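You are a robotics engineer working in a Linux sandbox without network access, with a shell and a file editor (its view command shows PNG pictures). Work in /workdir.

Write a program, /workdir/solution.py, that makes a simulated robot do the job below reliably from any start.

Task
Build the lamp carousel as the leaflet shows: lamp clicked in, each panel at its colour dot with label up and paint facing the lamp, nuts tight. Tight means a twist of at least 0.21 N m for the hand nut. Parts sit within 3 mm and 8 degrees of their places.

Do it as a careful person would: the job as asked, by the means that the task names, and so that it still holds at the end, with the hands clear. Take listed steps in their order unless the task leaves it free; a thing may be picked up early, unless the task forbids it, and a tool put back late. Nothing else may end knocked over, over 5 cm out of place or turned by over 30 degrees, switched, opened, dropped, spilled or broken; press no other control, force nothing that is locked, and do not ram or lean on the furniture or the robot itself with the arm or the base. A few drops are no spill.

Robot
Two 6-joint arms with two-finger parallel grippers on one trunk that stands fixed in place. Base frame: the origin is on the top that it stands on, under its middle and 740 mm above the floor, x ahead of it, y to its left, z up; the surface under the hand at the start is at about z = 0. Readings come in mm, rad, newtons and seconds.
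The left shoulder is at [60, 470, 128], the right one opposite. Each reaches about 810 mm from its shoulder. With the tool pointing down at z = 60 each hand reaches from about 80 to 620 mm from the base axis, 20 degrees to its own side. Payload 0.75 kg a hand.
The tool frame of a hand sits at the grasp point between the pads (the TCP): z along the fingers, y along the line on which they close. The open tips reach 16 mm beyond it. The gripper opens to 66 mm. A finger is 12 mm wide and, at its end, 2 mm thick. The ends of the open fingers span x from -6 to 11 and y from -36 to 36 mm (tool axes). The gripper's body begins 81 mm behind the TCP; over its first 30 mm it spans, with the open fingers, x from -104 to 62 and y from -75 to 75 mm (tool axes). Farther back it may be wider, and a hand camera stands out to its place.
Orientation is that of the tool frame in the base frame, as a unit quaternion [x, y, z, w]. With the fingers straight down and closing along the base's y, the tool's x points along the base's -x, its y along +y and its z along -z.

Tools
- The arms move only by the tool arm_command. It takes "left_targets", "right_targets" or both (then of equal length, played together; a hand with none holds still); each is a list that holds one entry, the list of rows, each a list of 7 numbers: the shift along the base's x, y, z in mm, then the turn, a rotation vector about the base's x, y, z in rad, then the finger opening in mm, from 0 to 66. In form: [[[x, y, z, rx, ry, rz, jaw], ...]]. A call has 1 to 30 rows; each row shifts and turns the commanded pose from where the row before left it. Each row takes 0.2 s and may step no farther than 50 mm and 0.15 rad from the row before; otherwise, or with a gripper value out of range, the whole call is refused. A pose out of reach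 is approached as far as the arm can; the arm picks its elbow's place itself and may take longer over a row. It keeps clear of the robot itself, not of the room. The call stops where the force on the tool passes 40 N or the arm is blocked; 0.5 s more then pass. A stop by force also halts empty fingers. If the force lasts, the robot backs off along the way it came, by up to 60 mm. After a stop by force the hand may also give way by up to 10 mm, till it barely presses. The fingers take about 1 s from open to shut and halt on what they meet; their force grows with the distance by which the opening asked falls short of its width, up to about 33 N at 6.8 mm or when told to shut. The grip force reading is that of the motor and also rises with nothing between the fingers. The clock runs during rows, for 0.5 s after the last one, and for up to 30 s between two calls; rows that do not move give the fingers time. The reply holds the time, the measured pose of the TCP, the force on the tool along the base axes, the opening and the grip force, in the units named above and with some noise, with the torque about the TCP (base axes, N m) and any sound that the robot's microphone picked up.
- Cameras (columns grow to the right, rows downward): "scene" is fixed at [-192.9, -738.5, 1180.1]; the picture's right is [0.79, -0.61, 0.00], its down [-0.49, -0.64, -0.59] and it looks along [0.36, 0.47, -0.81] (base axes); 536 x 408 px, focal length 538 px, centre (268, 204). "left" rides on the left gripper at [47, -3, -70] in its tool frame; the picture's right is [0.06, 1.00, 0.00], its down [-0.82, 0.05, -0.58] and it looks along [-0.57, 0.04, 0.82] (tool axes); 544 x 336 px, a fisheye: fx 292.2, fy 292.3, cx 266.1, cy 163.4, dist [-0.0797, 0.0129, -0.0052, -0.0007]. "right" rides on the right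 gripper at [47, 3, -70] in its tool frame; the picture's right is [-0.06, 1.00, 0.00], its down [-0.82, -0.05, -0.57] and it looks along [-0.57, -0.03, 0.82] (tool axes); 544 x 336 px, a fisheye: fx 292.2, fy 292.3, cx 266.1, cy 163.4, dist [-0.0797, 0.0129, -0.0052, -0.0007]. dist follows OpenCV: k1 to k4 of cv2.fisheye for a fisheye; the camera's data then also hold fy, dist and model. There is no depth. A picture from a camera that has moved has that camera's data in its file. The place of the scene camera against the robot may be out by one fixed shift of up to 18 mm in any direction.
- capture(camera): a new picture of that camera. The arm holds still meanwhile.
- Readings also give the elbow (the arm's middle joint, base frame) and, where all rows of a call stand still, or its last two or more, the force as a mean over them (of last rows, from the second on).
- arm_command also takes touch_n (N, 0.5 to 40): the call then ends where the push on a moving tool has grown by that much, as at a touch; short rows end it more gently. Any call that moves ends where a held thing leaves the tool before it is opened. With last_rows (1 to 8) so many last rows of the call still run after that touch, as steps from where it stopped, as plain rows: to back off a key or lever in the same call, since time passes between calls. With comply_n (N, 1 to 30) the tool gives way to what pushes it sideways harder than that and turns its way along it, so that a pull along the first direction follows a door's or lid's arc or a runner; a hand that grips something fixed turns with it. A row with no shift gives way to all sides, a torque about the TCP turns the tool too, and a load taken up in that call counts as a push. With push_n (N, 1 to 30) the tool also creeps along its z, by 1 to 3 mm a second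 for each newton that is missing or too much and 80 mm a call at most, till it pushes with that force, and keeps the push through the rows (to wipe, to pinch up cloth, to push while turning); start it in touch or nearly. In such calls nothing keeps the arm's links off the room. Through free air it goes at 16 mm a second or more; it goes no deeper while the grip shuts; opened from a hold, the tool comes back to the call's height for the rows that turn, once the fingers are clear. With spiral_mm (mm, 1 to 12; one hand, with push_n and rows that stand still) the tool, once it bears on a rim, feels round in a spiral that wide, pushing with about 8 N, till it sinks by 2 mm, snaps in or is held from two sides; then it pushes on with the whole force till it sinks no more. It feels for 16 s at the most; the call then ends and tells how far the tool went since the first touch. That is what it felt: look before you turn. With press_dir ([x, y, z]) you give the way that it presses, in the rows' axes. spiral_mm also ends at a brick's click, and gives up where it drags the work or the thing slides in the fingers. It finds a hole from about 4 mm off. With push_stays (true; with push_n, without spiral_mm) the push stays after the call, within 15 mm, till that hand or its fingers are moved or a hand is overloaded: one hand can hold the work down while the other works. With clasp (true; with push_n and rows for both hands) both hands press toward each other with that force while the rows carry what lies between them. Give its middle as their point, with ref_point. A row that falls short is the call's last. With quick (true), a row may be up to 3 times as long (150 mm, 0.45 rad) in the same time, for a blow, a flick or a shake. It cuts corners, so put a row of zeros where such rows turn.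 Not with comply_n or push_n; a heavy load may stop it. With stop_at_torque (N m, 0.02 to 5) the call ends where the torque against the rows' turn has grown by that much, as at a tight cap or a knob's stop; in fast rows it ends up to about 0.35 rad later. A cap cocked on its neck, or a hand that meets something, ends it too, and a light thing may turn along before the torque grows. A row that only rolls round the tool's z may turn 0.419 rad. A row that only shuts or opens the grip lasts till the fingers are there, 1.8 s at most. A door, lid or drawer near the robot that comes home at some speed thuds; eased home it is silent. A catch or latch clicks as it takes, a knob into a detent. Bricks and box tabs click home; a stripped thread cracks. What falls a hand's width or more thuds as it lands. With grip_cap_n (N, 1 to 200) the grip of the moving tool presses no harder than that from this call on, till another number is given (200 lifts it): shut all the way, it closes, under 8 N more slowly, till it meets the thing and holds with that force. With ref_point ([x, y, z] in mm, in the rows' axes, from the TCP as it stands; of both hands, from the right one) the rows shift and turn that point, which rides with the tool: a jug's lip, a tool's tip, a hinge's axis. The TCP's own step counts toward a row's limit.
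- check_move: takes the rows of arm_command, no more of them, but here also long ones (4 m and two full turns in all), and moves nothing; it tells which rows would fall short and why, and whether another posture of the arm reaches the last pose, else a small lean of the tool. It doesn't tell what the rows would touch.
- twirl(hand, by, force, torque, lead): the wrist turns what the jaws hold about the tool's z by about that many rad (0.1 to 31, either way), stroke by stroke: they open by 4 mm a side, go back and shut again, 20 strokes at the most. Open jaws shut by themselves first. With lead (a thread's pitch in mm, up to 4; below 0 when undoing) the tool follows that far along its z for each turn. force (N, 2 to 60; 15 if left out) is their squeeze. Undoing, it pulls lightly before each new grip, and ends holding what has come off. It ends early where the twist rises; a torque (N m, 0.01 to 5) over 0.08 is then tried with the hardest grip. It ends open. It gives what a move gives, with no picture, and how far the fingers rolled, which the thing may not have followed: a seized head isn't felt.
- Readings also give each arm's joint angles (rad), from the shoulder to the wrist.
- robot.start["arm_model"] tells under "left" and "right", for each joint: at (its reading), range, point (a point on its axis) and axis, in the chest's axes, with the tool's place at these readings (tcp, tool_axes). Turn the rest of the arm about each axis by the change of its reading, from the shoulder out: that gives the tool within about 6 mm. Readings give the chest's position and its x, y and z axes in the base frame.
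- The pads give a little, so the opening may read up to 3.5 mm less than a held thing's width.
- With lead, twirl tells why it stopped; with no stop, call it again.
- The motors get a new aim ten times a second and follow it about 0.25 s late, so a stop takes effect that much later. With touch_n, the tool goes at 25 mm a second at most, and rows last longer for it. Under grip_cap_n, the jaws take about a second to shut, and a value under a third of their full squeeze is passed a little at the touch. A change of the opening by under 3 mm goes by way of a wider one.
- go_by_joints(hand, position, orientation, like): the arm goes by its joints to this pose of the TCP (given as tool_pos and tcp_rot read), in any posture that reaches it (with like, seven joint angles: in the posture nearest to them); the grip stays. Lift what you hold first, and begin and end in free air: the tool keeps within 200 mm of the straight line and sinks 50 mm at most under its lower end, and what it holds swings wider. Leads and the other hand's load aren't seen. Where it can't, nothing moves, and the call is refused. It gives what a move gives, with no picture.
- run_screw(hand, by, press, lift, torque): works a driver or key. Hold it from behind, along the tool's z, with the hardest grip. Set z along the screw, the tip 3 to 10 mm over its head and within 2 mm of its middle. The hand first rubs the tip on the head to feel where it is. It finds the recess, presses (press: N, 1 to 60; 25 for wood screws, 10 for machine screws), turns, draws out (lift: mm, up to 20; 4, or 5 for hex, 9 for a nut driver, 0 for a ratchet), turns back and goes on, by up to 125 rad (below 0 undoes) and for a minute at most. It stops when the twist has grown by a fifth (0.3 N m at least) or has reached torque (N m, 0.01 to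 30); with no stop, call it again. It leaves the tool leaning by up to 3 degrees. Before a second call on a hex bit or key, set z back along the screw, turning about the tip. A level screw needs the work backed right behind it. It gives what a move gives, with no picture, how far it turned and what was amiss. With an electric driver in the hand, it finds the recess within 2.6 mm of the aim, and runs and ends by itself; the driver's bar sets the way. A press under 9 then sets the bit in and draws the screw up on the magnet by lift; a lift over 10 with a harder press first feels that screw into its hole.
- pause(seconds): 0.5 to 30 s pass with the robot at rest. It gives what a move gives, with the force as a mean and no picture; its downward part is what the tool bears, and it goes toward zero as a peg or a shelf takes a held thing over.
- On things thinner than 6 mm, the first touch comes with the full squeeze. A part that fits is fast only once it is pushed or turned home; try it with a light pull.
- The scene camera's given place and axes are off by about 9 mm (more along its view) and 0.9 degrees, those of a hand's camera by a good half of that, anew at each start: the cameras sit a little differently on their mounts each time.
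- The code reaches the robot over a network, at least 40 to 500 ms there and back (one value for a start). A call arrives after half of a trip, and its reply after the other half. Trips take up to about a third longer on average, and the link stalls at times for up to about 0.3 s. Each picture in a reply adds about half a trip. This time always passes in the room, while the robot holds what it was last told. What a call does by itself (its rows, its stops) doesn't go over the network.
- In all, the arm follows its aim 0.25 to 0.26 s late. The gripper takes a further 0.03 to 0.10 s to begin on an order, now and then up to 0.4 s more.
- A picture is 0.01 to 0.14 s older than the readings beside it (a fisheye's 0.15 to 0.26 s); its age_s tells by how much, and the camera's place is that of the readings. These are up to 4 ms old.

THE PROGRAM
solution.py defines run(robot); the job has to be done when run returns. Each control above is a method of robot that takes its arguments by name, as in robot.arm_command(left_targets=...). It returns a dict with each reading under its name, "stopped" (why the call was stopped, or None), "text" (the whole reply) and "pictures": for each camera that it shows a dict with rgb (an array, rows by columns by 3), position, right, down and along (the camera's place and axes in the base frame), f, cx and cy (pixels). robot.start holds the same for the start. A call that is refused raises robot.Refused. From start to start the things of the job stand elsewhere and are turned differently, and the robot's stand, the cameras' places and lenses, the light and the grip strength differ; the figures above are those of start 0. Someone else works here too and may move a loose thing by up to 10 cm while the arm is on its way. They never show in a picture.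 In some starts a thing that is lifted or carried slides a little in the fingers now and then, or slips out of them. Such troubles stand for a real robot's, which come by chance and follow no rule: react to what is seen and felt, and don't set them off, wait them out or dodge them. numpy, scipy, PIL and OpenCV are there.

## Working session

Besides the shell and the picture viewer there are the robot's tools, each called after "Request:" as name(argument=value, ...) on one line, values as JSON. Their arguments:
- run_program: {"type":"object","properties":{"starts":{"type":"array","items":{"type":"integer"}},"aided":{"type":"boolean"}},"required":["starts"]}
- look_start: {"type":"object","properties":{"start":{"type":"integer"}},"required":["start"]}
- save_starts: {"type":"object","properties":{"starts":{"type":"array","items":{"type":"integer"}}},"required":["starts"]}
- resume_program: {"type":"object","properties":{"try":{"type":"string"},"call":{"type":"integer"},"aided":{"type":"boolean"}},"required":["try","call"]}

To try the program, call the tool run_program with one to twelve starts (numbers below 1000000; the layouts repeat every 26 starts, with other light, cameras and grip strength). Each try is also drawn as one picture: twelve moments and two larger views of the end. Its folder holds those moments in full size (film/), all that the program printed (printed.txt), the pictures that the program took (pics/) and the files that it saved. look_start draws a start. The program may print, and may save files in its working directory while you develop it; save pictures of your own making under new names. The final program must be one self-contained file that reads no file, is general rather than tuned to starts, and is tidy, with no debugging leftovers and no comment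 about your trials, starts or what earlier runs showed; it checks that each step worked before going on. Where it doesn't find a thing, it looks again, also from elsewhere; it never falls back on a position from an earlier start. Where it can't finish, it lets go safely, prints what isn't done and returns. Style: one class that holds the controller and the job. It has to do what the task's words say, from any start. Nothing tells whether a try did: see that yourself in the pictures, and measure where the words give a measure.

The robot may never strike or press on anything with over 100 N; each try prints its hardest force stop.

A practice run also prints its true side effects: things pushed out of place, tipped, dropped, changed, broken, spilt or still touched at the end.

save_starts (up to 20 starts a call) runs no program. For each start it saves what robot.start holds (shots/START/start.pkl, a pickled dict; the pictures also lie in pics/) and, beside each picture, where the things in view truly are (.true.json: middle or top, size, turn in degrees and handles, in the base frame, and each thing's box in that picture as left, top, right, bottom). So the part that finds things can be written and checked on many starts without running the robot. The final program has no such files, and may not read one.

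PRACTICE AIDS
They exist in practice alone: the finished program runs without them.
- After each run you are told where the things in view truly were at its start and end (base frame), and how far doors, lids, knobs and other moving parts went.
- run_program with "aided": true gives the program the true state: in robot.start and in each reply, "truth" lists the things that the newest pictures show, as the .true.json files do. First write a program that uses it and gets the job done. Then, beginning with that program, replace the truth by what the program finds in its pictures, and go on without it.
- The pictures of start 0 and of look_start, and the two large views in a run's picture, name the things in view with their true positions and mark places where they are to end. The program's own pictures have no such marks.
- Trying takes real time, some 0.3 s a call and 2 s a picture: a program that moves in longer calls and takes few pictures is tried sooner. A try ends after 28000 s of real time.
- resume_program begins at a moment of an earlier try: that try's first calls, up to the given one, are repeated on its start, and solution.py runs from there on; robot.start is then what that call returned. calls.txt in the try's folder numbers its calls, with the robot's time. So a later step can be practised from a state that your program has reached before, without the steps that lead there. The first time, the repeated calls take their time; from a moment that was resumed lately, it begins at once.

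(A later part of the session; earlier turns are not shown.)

```bash
cd /workdir && ls -la src tools tmp && wc -l src/*.py
```

```text
src:
total 84
drwxr-xr-x 2 agent agent  4096 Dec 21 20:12 .
drwxr-xr-x 9 agent agent  4096 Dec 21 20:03 ..
-rw-r--r-- 1 agent agent  9680 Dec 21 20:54 a_geom.py
-rw-r--r-- 1 agent agent  9713 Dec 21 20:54 b_vision.py
-rw-r--r-- 1 agent agent  6428 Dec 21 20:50 c_parts.py
-rw-r--r-- 1 agent agent 21112 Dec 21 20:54 d_core.py
-rw-r--r-- 1 agent agent 11954 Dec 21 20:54 e_hands.py
-rw-r--r-- 1 agent agent  6632 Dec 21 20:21 x_dev.py

tmp:
total 889728
drwxr-xr-x 2 agent agent      4096 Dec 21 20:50 .
drwxr-xr-x 9 agent agent      4096 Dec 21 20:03 ..
-rw-r--r-- 1 agent agent 902690520 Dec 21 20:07 S.pkl
-rw-r--r-- 1 agent agent       553 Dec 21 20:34 a.py
-rw-r--r-- 1 agent agent      2257 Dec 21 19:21 ba.py
-rw-r--r-- 1 agent agent       893 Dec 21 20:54 common.py
-rw-r--r-- 1 agent agent      3258 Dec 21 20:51 f0.txt
-rw-r--r-- 1 agent agent      3296 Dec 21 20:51 f1.txt
-rw-r--r-- 1 agent agent      1614 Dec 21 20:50 feas.py
-rw-r--r-- 1 agent agent      3159 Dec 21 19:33 fing.py
-rw-r--r-- 1 agent agent      1604 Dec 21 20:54 job.py
-rw-r--r-- 1 agent agent   5105406 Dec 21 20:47 m.png
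-rw-r--r-- 1 agent agent   3214057 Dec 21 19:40 m2.png
-rwxr-xr-x 1 agent agent       392 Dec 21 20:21 mk.sh
-rw-r--r-- 1 agent agent      2249 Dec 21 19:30 model.py
-rw-r--r-- 1 agent agent      2899 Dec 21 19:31 model2.py
-rw-r--r-- 1 agent agent      1602 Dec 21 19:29 poses.py
-rw-r--r-- 1 agent agent      1044 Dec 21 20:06 r6.py

tools:
total 120
drwxr-xr-x 2 agent agent  4096 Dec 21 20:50 .
drwxr-xr-x 9 agent agent  4096 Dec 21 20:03 ..
-rw-r--r-- 1 agent agent  1894 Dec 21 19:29 basem.py
-rw-r--r-- 1 agent agent   525 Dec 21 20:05 build.py
-rw-r--r-- 1 agent agent  4727 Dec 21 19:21 ef.py
-rw-r--r-- 1 agent agent  3308 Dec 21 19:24 exlib.py
-rw-r--r-- 1 agent agent  1687 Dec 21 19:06 geo.py
-rw-r--r-- 1 agent agent  1322 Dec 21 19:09 kin.py
-rw-r--r-- 1 agent agent   312 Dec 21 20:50 layouts.py
-rw-r--r-- 1 agent agent  1023 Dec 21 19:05 mont.py
-rw-r--r-- 1 agent agent  1568 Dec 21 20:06 rect.py
-rw-r--r-- 1 agent agent 65519 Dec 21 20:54 sol.py
-rw-r--r-- 1 agent agent   465 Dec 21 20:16 st.py
-rw-r--r-- 1 agent agent   625 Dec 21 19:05 summ.py
  234 src/a_geom.py
  181 src/b_vision.py
  139 src/c_parts.py
  379 src/d_core.py
  210 src/e_hands.py
  119 src/x_dev.py
 1262 total
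```

```bash
cd /workdir && cat src/a_geom.py src/b_vision.py
```

```text
"""Builds the lamp carousel with both arms, guided by the two hand cameras.

Every thing, each hand and each camera has a pose in one tree, and one Kalman filter holds the errors of all of them
together with the errors of the arms. Pictures correct the filter by matching the edges of known shapes. Lengths are
in mm, angles in rad, and a pose is a 4 x 4 matrix.
"""
from itertools import product
from types import SimpleNamespace as Record

import cv2
import numpy as np
from scipy.sparse.csgraph import dijkstra
from scipy.spatial.transform import Rotation

X, Y, Z = np.eye(3)
DEG = np.pi / 180


# ---------------------------------------------------------------- poses

def pose(rotation=np.eye(3), place=(0, 0, 0)):
    rotation, place = np.asarray(rotation), np.asarray(place)
    out = np.zeros(np.broadcast_shapes(rotation.shape[:-2], place.shape[:-1]) + (4, 4))
    out[..., :3, :3], out[..., :3, 3], out[..., 3, 3] = rotation, place, 1
    return out


def shift(*place):
    return pose(place=np.stack(np.broadcast_arrays(*place), -1))


def spin(axis, angle):
    out = np.zeros(np.shape(angle) + (4, 4)) + np.eye(4)
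    i, j = (axis + 1) % 3, (axis + 2) % 3
    out[..., i, i] = out[..., j, j] = np.cos(angle)
    out[..., j, i], out[..., i, j] = np.sin(angle), -np.sin(angle)
    return out


def inverse(frame):
    back = np.swapaxes(frame[..., :3, :3], -1, -2)
    return pose(back, -(back @ frame[..., :3, 3:])[..., 0])


def apply(frame, points):
    return np.asarray(points) @ np.swapaxes(frame[..., :3, :3], -1, -2) + (
        frame[..., None, :3, 3] if np.ndim(points) > 1 else frame[..., :3, 3])


def from_twist(twist):
    return pose(Rotation.from_rotvec(twist[3:]).as_matrix(), twist[:3])


def to_twist(frame):
    return np.r_[frame[:3, 3], Rotation.from_matrix(frame[:3, :3]).as_rotvec()]


def adjoint(frame):
    """Carries a twist from the axes of a frame to those of its parent."""
    turn = frame[:3, :3]
    return np.block([[turn, np.cross(frame[:3, 3], turn.T).T], [np.zeros((3, 3)), turn]])


def spread(*sigmas):
    return np.diag(np.square(sigmas))


def length(vectors):
    return np.linalg.norm(vectors, axis=-1)


def unit(vectors):
    return vectors / np.maximum(length(vectors), 1e-9)[..., None]


def heading(vector):
    return np.arctan2(vector[..., 1], vector[..., 0])


def wrapped(angle, period=2 * np.pi):
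    return (angle + period / 2) % period - period / 2


def tilt(frame):
    return np.arccos(np.clip(frame[2, 2], -1, 1))


def pointing(yaw, lean):
    """A tool that points down, leaning out towards yaw, with its camera on the side that it leans from."""
    return spin(2, yaw) @ spin(1, np.pi - lean)


# ---------------------------------------------------------------- the arms

SHOULDER = {"left": np.array([60, 470, 128.]), "right": np.array([60, -470, 128.])}
UPPER_ARM, FOREARM, WRIST_TO_TOOL = np.array([59.55, 0, 300]), np.array([0, 0, 300.]), 199.7
JOINT_AXES = (2, 1, 1, 2, 1, 2)
JOINT_LOW = np.array([-2.9, -1.75, 0.3, -2.95, 0.3, -2.95])
JOINT_HIGH = np.array([2.9, 1.17, 2.95, 2.95, 2.13, 2.95])
# The errors of an arm: its stand, joint zeros, backlash, two links, and a rest that changes with the posture.
STAND, ZEROS, LASH, LINK2, LINK3, DRIFT = (slice(a, b) for a, b in ((0, 6), (6, 12), (12, 18), (18, 21), (21, 24), (24, 30)))
ARM_SIGMA = np.repeat([3.2, 0.004, 0.005, 0.031, 0.0015, 0.003, 2.0, 1.0, 0.7, 0.003], 3)
MOUNT_SIGMA = (3, 3, 5.5, 0.006, 0.006, 0.006)
FRICTION = np.array([4.5, 10, 7, 3, 2.5, 3.5]) / 1000


def chain(side, joints, errors=np.zeros(30), way=0):
    """The frames of an arm: its stand, its six joints and its tool."""
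    angles = joints + errors[ZEROS] + errors[LASH] * way
    links = {2: UPPER_ARM + errors[LINK2], 3: FOREARM + errors[LINK3]}
    frames = [pose(place=SHOULDER[side]) @ from_twist(errors[STAND])]
    for k, axis in enumerate(JOINT_AXES):
        joint = spin(axis, angles[..., k])
        joint[..., :3, 3] = links.get(k, 0)
        frames.append(frames[-1] @ joint)
    return frames + [frames[-1] @ (shift(0, 0, WRIST_TO_TOOL) @ from_twist(errors[DRIFT]))]


def joint_twists(frames):
    return np.array([np.r_[np.cross(f[:3, 3], f[:3, a]), f[:3, a]] for f, a in zip(frames[1:], JOINT_AXES)]).T


def solve_joints(side, tool):
    """The joint angles for a tool pose, and how much farther the arm could stretch."""
    wrist = tool[..., :3, 3] - WRIST_TO_TOOL * tool[..., :3, 2] - SHOULDER[side]
    upper, fore, knee = length(UPPER_ARM), length(FOREARM), np.arctan2(UPPER_ARM[0], UPPER_ARM[2])
    span, swing = length(wrist), heading(wrist)
    bend = np.arccos(np.clip((span ** 2 - upper ** 2 - fore ** 2) / (2 * upper * fore), -1, 1))
    lift = np.arctan2(length(wrist[..., :2]), wrist[..., 2]) - np.arctan2(fore * np.sin(bend), upper + fore * np.cos(bend))
    rest = spin(1, -lift - bend) @ spin(2, -swing) @ tool
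    joints = (swing, lift - knee, bend + knee, heading(rest[..., :3, 2]), np.arccos(np.clip(rest[..., 2, 2], -1, 1)),
              np.arctan2(rest[..., 2, 1], -rest[..., 2, 0]))
    return np.stack(joints, -1), upper + fore - span


def droop(side, joints):
    """How far the command has to lead each joint against the arm's weight."""
    frames, out = chain(side, joints), np.zeros(np.shape(joints))
    weight, outward = apply(frames[6], 60 * Z), frames[1][..., :3, 0]
    for k, gain in ((1, 4.2e-5), (2, 2.6e-5)):
        out[..., k] = -gain * ((weight - frames[k + 1][..., :3, 3]) * outward).sum(-1)
    return out


# ---------------------------------------------------------------- solids

def box(x, y, z):
    """A box between the given limits along each axis."""
    limits = np.array([x, y, z], float)
    return Record(frame=pose(place=limits.mean(1)), half=abs(np.diff(limits)[:, 0]) / 2, round=False)


def drum(radius, bottom, top):
    return Record(frame=shift(0, 0, (bottom + top) / 2), half=np.array([radius, radius, (top - bottom) / 2]), round=True)


def placed(frame, solids):
    return [Record(frame=frame @ solid.frame, half=solid.half, round=solid.round) for solid in solids]


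def distance_to(solid, points):
    near = abs((points - solid.frame[:3, 3]) @ solid.frame[:3, :3])
    if solid.round:
        near[:, 0], near[:, 1] = np.hypot(near[:, 0], near[:, 1]), -1e3
    near -= solid.half
    return length(np.maximum(near, 0)) + np.minimum(near.max(1), 0)


def clearance(centres, radii, solids, enough=30):
    """For each set of balls, the least gap to the solids and to the table."""
    points = centres.reshape(-1, 3)
    reach = np.broadcast_to(radii, centres.shape[:-1]).ravel()
    gaps = np.minimum(points[:, 2] - reach, enough)
    low, high = (points - (reach + enough)[:, None]).T.copy(), (points + (reach + enough)[:, None]).T.copy()
    for solid in solids:
        middle, size = solid.frame[:3, 3], abs(solid.frame[:3, :3]) @ solid.half
        near = np.flatnonzero(low[2] < middle[2] + size[2])
        for k in (1, 0):
            near = near[(low[k, near] < middle[k] + size[k]) & (high[k, near] > middle[k] - size[k])]
        gaps[near] = np.minimum(gaps[near], distance_to(solid, points[near]) - reach[near])
    return gaps.reshape(centres.shape[:-1]).min(-1)


def hidden(eye, points, solids, grow=0.0):
    """Which of the points lie behind a solid, seen from the eye."""
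    out = np.zeros(len(points), bool)
    end = 1 - (0.8 + 2 * max(grow, 0)) / length(points - eye)
    for solid in solids:
        start, rays = (eye - solid.frame[:3, 3]) @ solid.frame[:3, :3], (points - eye) @ solid.frame[:3, :3] + 1e-9
        half = solid.half + grow
        enter, leave = np.sort([(-half - start) / rays, (half - start) / rays], 0)
        enter, leave = enter.max(1), leave.min(1)
        if solid.round:
            a, b = (rays[:, :2] ** 2).sum(1), rays[:, :2] @ start[:2]
            root = np.sqrt(np.maximum(b * b - a * (start[:2] @ start[:2] - half[0] ** 2), 0))
            enter, leave = np.maximum(enter, (-b - root) / a), np.minimum(leave, (-b + root) / a)
        out |= (enter < leave) & (leave > 0) & (enter < end)
    return out


def balls(solids, largest=18):
    """Rows of x, y, z and radius that fill the solids."""
    out = []
    for solid in solids:
        radius = min(solid.half.min(), solid.half[0] if solid.round and solid.half[0] < solid.half[2] else largest)
        room = solid.half - radius
        steps = [np.linspace(-r, r, 1 + int(np.ceil(2 * r / max(radius, 9)))) for r in room]
        points = np.array(list(product(*steps)))
        if solid.round:
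            points[:, :2] *= np.minimum(1, room[0] / np.maximum(length(points[:, :2]), 1e-9))[:, None]
        out.append(np.c_[apply(solid.frame, points), np.full(len(points), radius)])
    return np.vstack(out)


def hand_solids(opening):
    """The body of a gripper, in its tool frame."""
    wide = opening / 2 + 45
    return [box((-36, 34), (-wide, wide), (-84, -43)), box((-35, 35), (-80, 80), (-113, -79)),
            box((30, 66), (-22, 22), (-100, -60)), box((-117, -30), (-40, 40), (-157, -80)), drum(42, -245, -105)]


def finger_solids(opening):
    return [box((-2 - 0.37 * up, 8 + 0.25 * up), (side * opening / 2, side * (opening / 2 + 2 + 0.44 * up)), (16 - up, 31 - up))
            for side in (-1, 1) for up in (15, 30, 45, 60)]


def finger_balls(opening):
    """Points on the outside of the two wedge-shaped fingers."""
    out = []
    for side, up in product((-1, 1), (0, 5, 10, 16, 23, 31, 40, 50)):
        xs = np.linspace(-2 - 0.37 * up, 8 + 0.25 * up, 3 + up // 14)
        ys = np.linspace(0.1 * up, 2 + 0.44 * up, 2 + up // 20)
        out += [(x, side * (opening / 2 + y), 16 - up, 0) for x, y in product(xs, ys)]
    return np.array(out)


# ---------------------------------------------------------------- edges in pictures

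# A cue is a mix of red, green and blue that is higher on a thing than beside it. An edge names two, and either may show.
MIXES = {"light": (1 / 3, 1 / 3, 1 / 3), "dark": (-1 / 3, -1 / 3, -1 / 3), "warm": (0.7, 0, -0.7), "blue": (-0.5, -0.5, 1),
         "red": (0.7, -0.7, 0), "not mat": (1, -2, 1), "glassy": (0, 0, 0), "vivid": (0, 0, 0), "dull": (0, 0, 0)}
CUES = list(MIXES)
EITHER = ("light", "dark")


def edge_points(points, along, outward, cue):
    """Rows of a point, the way of its edge, the way off the thing, and two cues."""
    cues = [CUES.index(name) for name in ((cue, cue) if isinstance(cue, str) else cue)]
    return np.hstack([np.broadcast_to(part, (len(points), np.shape(part)[-1])) for part in (points, along, outward, cues)])


def line(start, end, outward, cue, count, trim=0.06):
    start, way = np.array(start, float), np.subtract(end, start)
    return edge_points(start + np.linspace(trim, 1 - trim, count)[:, None] * way, unit(way), np.array(outward), cue)


def rim(radius, height, cue, count, centre=(0, 0)):
    """A level circle with the thing inside it, or with a negative radius the edge of a hole."""
    outward = spin(2, np.arange(count) * 2 * np.pi / count)[:, :3, 0]
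    return edge_points(np.r_[centre, height] + radius * outward, np.cross(Z, outward), outward, cue)


def facing(edges, eye):
    """Which of the edges have their outward side turned to the eye."""
    return ((eye - edges[:, :3]) * edges[:, 6:9]).sum(1) > 0


def flanks(eye, radius, bottom, top, cue, count):
    """The two sides of an upright cylinder's outline."""
    if length(eye[:2]) < 1.05 * radius:
        return np.zeros((0, 11))
    turn = np.arccos(radius / length(eye[:2]))
    ways = [spin(2, heading(eye) + side * turn)[:3, 0] for side in (-1, 1)]
    return np.vstack([line(radius * way + bottom * Z, radius * way + top * Z, way, cue, count) for way in ways])


def end_arc(eye, radius, height, up, cue, count):
    """The part of a cylinder's top (up = 1) or bottom (up = -1) rim that belongs to its outline."""
    edges = rim(radius, height, cue, count)
    edges = edges[facing(edges, eye) != (up * (eye[2] - height) > 0)]
    edges[:, 6:9] += up * Z
    return edges


def drum_outline(eye, radius, bottom, top, cue, around, along):
    return np.vstack([flanks(eye, radius, bottom, top, cue, along), end_arc(eye, radius, top, 1, cue, around),
                      end_arc(eye, radius, bottom, -1, cue, around)])


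def box_outline(eye, solid, cue, spacing):
    local, axes, out = apply(inverse(solid.frame), eye), np.eye(3), []
    for k, a, b in product(range(3), (-1, 1), (-1, 1)):
        i, j = (k + 1) % 3, (k + 2) % 3
        if (a * local[i] > solid.half[i]) != (b * local[j] > solid.half[j]):
            outward, along = a * axes[i] + b * axes[j], axes[k] * solid.half[k]
            middle, count = outward * solid.half, int(2 * solid.half[k] / spacing) + 2
            out.append(line(middle - along, middle + along, outward, cue, count, 0.6 / count))
    return moved(solid.frame, np.vstack(out + [np.zeros((0, 11))]))


def moved(frame, edges):
    turn = frame[:3, :3].T
    return np.hstack([apply(frame, edges[:, :3]), edges[:, 3:6] @ turn, edges[:, 6:9] @ turn, edges[:, 9:]])


def project(lens, points):
    """Pixels of points that are given in a fisheye camera's frame."""
    aside = np.maximum(length(points[..., :2]), 1e-9)
    angle = np.arctan2(aside, points[..., 2])
    scale = angle * np.polyval([*lens["dist"][::-1], 1], np.minimum(angle, 1.3) ** 2) / aside
    return points[..., :2] * scale[..., None] * (lens["f"], lens["fy"]) + (lens["cx"], lens["cy"])


def develop(picture):
    """A picture with the planes of all cues and their slopes at two degrees of blur."""
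    rgb = cv2.GaussianBlur(picture["rgb"].astype(np.float32), (0, 0), 0.6)
    planes = np.tensordot(np.array(list(MIXES.values()), np.float32), rgb, (1, 2))
    planes[CUES.index("vivid")] = np.ptp(rgb, axis=2)
    planes[CUES.index("dull")] = -np.ptp(rgb, axis=2)
    planes[CUES.index("glassy")] = -6 * np.hypot(rgb[..., 0] - rgb[..., 1] + 25, rgb[..., 2] - rgb[..., 1] - 22)
    slopes = {}
    for blur in (2.2, 1.0):
        soft = [cv2.GaussianBlur(plane, (0, 0), blur) for plane in planes]
        slopes[blur] = np.array([cv2.Sobel(s, -1, 1, 0) + 1j * cv2.Sobel(s, -1, 0, 1) for s in soft], np.complex64) * (blur / 50)
    rows, columns = np.indices(rgb.shape[:2])
    free = np.hypot(columns - picture["cx"], rows - picture["cy"]) < 278
    free[:3] = free[-3:] = free[:, :3] = free[:, -3:] = False
    return Record(lens=picture, rgb=rgb, planes=planes, slopes=slopes, free=free)


def in_view(shot, pixels):
    height, width = shot.free.shape
    column, row = np.moveaxis(np.clip(np.round(pixels), 0, (width - 1, height - 1)).astype(int), -1, 0)
    return shot.free[row, column]


def edge_geometry(shot, edges, frame):
    """The pixels of edge points, their outward normals there, and how the pixels move with a twist of the thing."""
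    points = apply(frame, edges[:, :3])
    pixels = project(shot.lens, points)
    slope = np.stack([(project(shot.lens, points + 0.05 * axis) - pixels) / 0.05 for axis in frame[:3, :3].T], -1)
    along = unit((slope @ edges[:, 3:6, None])[..., 0])
    normals = along[:, ::-1] * (1, -1)
    normals *= np.where(((slope @ edges[:, 6:9, None])[..., 0] * normals).sum(1) < 0, -1, 1)[:, None]
    return pixels, normals, np.concatenate([slope, np.cross(edges[:, None, :3], slope)], 2)


def edge_offsets(shot, edges, pixels, normals, reach):
    """How far along its normal the best edge lies from each point, and how strong it is."""
    steps = np.arange(-reach - 1, reach + 1.1, 0.5)
    spots = pixels[:, None] + steps[:, None] * normals[:, None]
    height, width = shot.free.shape
    falls = []
    for cue in edges[:, 9:].T:
        profile = 0
        for aside in (-1, 0, 1):
            at = np.clip(spots + aside * normals[:, None, ::-1] * (1, -1), 0, (width - 1, height - 1))
            at[..., 1] += cue[:, None] * height
            profile += cv2.remap(shot.planes.reshape(-1, width), at.astype(np.float32), None, cv2.INTER_LINEAR) / 3
        falls.append(profile[:, :-2] - profile[:, 2:])
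    fall, steps = np.maximum(*falls), steps[1:-1]
    peaks = (fall[:, 1:-1] >= fall[:, 2:]) & (fall[:, 1:-1] > fall[:, :-2])
    worth = peaks * np.sqrt(np.maximum(fall[:, 1:-1], 0)) * np.exp(-0.5 * (steps[1:-1] / reach) ** 2)
    best, each = worth.argmax(1) + 1, np.arange(len(edges))
    before, peak, after = (fall[each, best + k] for k in (-1, 0, 1))
    offsets = steps[best] + np.clip(0.25 * (before - after) / np.minimum(before - 2 * peak + after, -1e-6), -0.5, 0.5)
    return offsets, np.clip((peak - 2.5) / 5, 0, 1) * (worth.max(1) > 0)


def rough_matches(shot, edges, frame, prior, rng):
    """A few likely twists of a thing, found by trying many that the prior allows."""
    edges = edges[np.unique(np.linspace(0, len(edges) - 1, 130).astype(int))]
    pixels, normals, slope = edge_geometry(shot, edges, frame)
    root = np.linalg.cholesky(prior)
    slope = (slope @ root).reshape(-1, 6)
    metric = slope.T @ slope / len(edges)
    spread = np.sqrt(np.trace(metric))
    if spread < 1:
        return [np.zeros(6)]
    height, width = shot.free.shape
    inward = -(normals[:, 0] - 1j * normals[:, 1])
    tries = rng.normal(size=(int(np.clip(25 * spread ** 2, 400, 5000)), 6)) * 1.3
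    stages = ((2.2, 3.0), (2.2, 2.0), (2.2, 1.2), (1.0, 0.8), (1.0, 0.5), (1.0, 0))
    for blur, step in stages[0 if spread > 4 else 2:]:
        spots = pixels + (tries @ slope.T).reshape(len(tries), -1, 2)
        column, row = np.moveaxis(np.clip(spots + 0.5, 0, (width - 1, height - 1)).astype(int), -1, 0)
        answer = np.maximum(*[(shot.slopes[blur][cue, row, column] * inward).real for cue in edges[:, 9:].T.astype(int)])
        score = 60 * (answer / (1 + abs(answer)) * shot.free[row, column]).mean(1) - 0.5 * (tries ** 2).sum(1)
        tries, kept = tries[np.argsort(-score)], []
        while len(tries) and len(kept) < (12 if step > 1 else 4):
            kept.append(tries[0])
            apart = tries - tries[0]
            tries = tries[(apart @ metric * apart).sum(1) > max(step, 1.3) ** 2]
        if step:
            jitter = np.linalg.cholesky(np.linalg.inv(metric / step ** 2 + 3 * np.eye(6)))
            tries = np.vstack([kept, np.repeat(kept, 600 // len(kept), 0) + rng.normal(size=(600 // len(kept) * len(kept), 6)) @ jitter.T * 0.7])
    return [root @ twist for twist in kept[:3]]


def fine_match(shot, edges, frame, prior, twist, reaches):
    """The twist that lays the edges best on the picture, what the picture says about it, and the share that fits."""
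    belief = np.linalg.inv(prior)
    for reach in reaches:
        pixels, normals, slope = edge_geometry(shot, edges, frame @ from_twist(twist))
        offsets, strength = edge_offsets(shot, edges, pixels, normals, reach)
        strength = strength * in_view(shot, pixels)
        slope, step = (normals[:, None] @ slope)[:, 0], np.zeros(6)
        for _ in range(3):
            miss = offsets - slope @ step
            weight = strength / (1 + (miss / (0.4 * reach)) ** 2) ** 2 / 0.35 ** 2 * min(1, 6 / np.sqrt(len(edges)))
            news = slope.T @ (slope * weight[:, None])
            step = np.linalg.solve(news + belief, slope.T @ (weight * offsets) - belief @ twist)
        twist = twist + step
    fits, surprise = strength * np.exp(-(miss / 1.1) ** 4), twist @ belief @ twist
    return Record(twist=twist, news=news, fits=fits, share=fits.mean(), surprise=surprise, score=60 * fits.mean() - 0.5 * surprise)
```

```bash
cd /workdir && cat src/c_parts.py
```

```text
# ---------------------------------------------------------------- the parts
# A part's frame lies at the middle of its underside. The base's x points to the yellow dot, a panel's x out of its back.

PLATE, HUB_TOP, SOCKET_TOP, HOLDER_TOP, ROD_TOP = 16.0, 24.0, 30.0, 32.0, 153.0
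COLOURS = ("yellow", "blue", "orange", "green", "purple", "red")
SLOTS = {colour: spin(2, k * 60 * DEG) @ shift(78, 0, PLATE) for k, colour in enumerate(COLOURS)}
RODS = [spin(2, angle * DEG) @ shift(94, 0, 0) for angle in (30, 150, 270)]
HOLDER = box((-5.45, 5.45), (-28.9, 28.9), (0, HOLDER_TOP - PLATE))
RACK_SLOTS = [shift(x, y, 8) for x, y in product((-38, 38), (62, 0, -62))]
RACK_PEGS = [shift(0, y, 6) for y in (78, 26, -26, -78)]
SOLIDS = {
    "base": [drum(107, 0, PLATE), drum(20, PLATE, HUB_TOP), drum(11.75, PLATE, SOCKET_TOP),
             *(placed(slot, [HOLDER])[0] for slot in SLOTS.values()), *(placed(rod, [drum(4, PLATE, ROD_TOP)])[0] for rod in RODS)],
    "panel rack": [box((-57, 57), (-91, 91), (0, 8)), *(placed(slot, [HOLDER])[0] for slot in RACK_SLOTS)],
    "lamp rack": [box((-25, 25), (-102, 102), (0, 6)), *placed(RACK_PEGS[0], [drum(9, 0, 14)])],
    "lamp": [drum(3, 0, 126), drum(7, 14, 110)],
    "narrow tube": [drum(15, 0, 114)],
    "wide tube": [drum(23.5, 0, 114)],
    "lid": [drum(20, 0, 7), drum(25, 7, 17)],
    "panel": [box((-1.5, 1.5), (-25, 25), (0, 120))],
    "spacer": [drum(7, 0, 122)],
    "ring": [placed(spin(2, k * 30 * DEG), [box((66, 102), (-20, 20), (0, 6))])[0] for k in range(12)],
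    "nut": [drum(14, 0, 16)],
}


def base_edges(eye):
    out = [rim(107, PLATE, "not mat", 72), rim(11.75, SOCKET_TOP, "light", 24), rim(-4.1, SOCKET_TOP - 1, "light", 12),
           end_arc(eye, 19.9, HUB_TOP, 1, "dark", 30)]
    for slot in SLOTS.values():
        local = apply(inverse(slot), eye)
        holder = box_outline(local, HOLDER, "dark", 5)
        edges = [holder[holder[:, 2] > 4], rim(8.25, 0, "vivid", 16, (18, 0))]
        for side in (-1, 1):
            if -side * local[0] > -0.3 * local[2] and abs(local[0]) < 0.9 * local[2]:
                edges.append(line((side * 2.6, -22, 13.9), (side * 2.6, 22, 13.9), side * X, "dark", 8))
        out.append(moved(slot, np.vstack(edges)))
    return np.vstack(out)


def panel_rack_edges(eye):
    return box_outline(eye, SOLIDS["panel rack"][0], "dark", 5)


def lamp_rack_edges(eye):
    return box_outline(eye, SOLIDS["lamp rack"][0], "dark", 5)


def lamp_edges(eye):
    return np.vstack([flanks(eye, 2.9, 111, 124, "warm", 6), end_arc(eye, 2.3, 125.7, 1, "warm", 10),
                      flanks(eye, 3.8, 2, 13, "warm", 8), end_arc(eye, 2.8, 0, -1, "warm", 12),
                      flanks(eye, 5.6, 28, 92, ("not mat", "light"), 20),
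                      drum_outline(eye, 6.8, 93.5, 109.3, EITHER, 14, 5), drum_outline(eye, 6.8, 14.7, 26.5, EITHER, 14, 5)])


def narrow_tube_edges(eye):
    return drum_outline(eye, 14.7, 0, 114, "glassy", 40, 26)


def wide_tube_edges(eye):
    return drum_outline(eye, 23.5, 0, 114, "warm", 48, 26)


def lid_edges(eye):
    return np.vstack([drum_outline(eye, 24.8, 7.3, 16.8, ("light", "dull"), 60, 3), end_arc(eye, 4.4, 16, -1, "dark", 16)])


def panel_edges(eye):
    edges = box_outline(eye, SOLIDS["panel"][0], EITHER, 4)
    if eye[0] < -0.15 * length(eye - 60 * Z):
        edges[edges[:, 2] < 98, 9:] = CUES.index("vivid")
    return edges


def spacer_edges(eye):
    return drum_outline(eye, 7, 0, 122, "blue", 24, 28)


def ring_edges(eye):
    inner = rim(-66, 6, "red", 60)
    inner[facing(inner, eye), 2] = 0
    return np.vstack([drum_outline(eye, 104, 0, 6, "red", 90, 0), inner, *(rim(-5, 5, "red", 14, rod[:2, 3]) for rod in RODS)])


def nut_edges(eye):
    return drum_outline(eye, 13, 6, 16, "dark", 48, 0)


def finger_edges(opening):
    out = []
    for side in (-1, 1):
        back, front, far, side_low, side_high = np.array(
            [(-2, -0.08, 16), (7.8, -0.04, 16), (-20.6, 5.1, -35), (7.8, 1.9, 16), (18.9, 26.3, -40)]) * (1, side, 1) + side * opening / 2 * Y
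        out += [line(back, far, -X, "dark", 24), line(back, front, Z, "dark", 8, 0.2), line(side_low, side_high, (1, 0.3 * side, 0.3), "dark", 20)]
    return np.vstack(out)


EDGES = {"base": base_edges, "panel rack": panel_rack_edges, "lamp rack": lamp_rack_edges, "lamp": lamp_edges,
         "narrow tube": narrow_tube_edges, "wide tube": wide_tube_edges, "lid": lid_edges, "panel": panel_edges,
         "spacer": spacer_edges, "ring": ring_edges, "nut": nut_edges}
ROBOT_SOLIDS = [drum(55, 0, 60), drum(38, 0, 120), *placed(shift(0, 0, 100) @ spin(1, -18 * DEG), [drum(30, 0, 700)]),
                *(solid for place in SHOULDER.values() for solid in placed(shift(*place[:2], 0), [drum(112, 0, 22), drum(76, 0, 190)]))]


# ---------------------------------------------------------------- how the parts are held

PINCH = np.array([2.0, 0, 10.0])
ALL_TURNS = spin(2, np.arange(24) * 15 * DEG)
LEANS = np.array([0, 8, 16, 24, 32, 40, 50, -10, -20, -30, -40]) * DEG


def grips(places, yaws=(0,), leans=LEANS):
    """Tool poses in a part's frame that pinch it at one of these places."""
    return np.array([place @ pointing(yaw, lean) @ pose(place=-PINCH) for place, yaw, lean in product(places, yaws, leans)])


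def holding(width, gap, force, options, turns=ALL_TURNS):
    """How wide a part is in the fingers, the gap on each side before they shut, and the turns that leave it alike."""
    return Record(width=width, opening=min(66, width + 2 * gap), force=force, grips=options, turns=turns)


ACROSS = (90 * DEG, -90 * DEG)
HOLDS = {
    "lamp": holding(14, 10, 200, grips([shift(0, 0, 101)])),
    "narrow tube": holding(30, 10, 20, grips([shift(0, 0, 100)])),
    "wide tube": holding(47, 10, 20, grips([shift(0, 0, 100)])),
    "lid": holding(50, 8, 20, grips([shift(0, 0, 12)])),
    "panel": holding(3, 10, 200, grips([shift(0, y, 108) for y in (0, -10, 10)], ACROSS), ALL_TURNS[:1]),
    "spacer": holding(14, 6, 200, grips([shift(0, 0, 112)])),
    "ring": holding(38, 10, 200, grips(ALL_TURNS @ shift(85, 0, 2), ACROSS, LEANS[[0, 2, 4, 8]]), ALL_TURNS[::8]),
    "nut": holding(26, 9, 200, grips([shift(-1, 0, 10)])),
}


def seat_on(parent, local, *gates, lean=np.inf):
    """A place for a part: the heights at which it has to pass an opening on its way down, and how far the tool may lean."""
    return Record(parent=parent, local=local, gates=gates, lean=lean)
```

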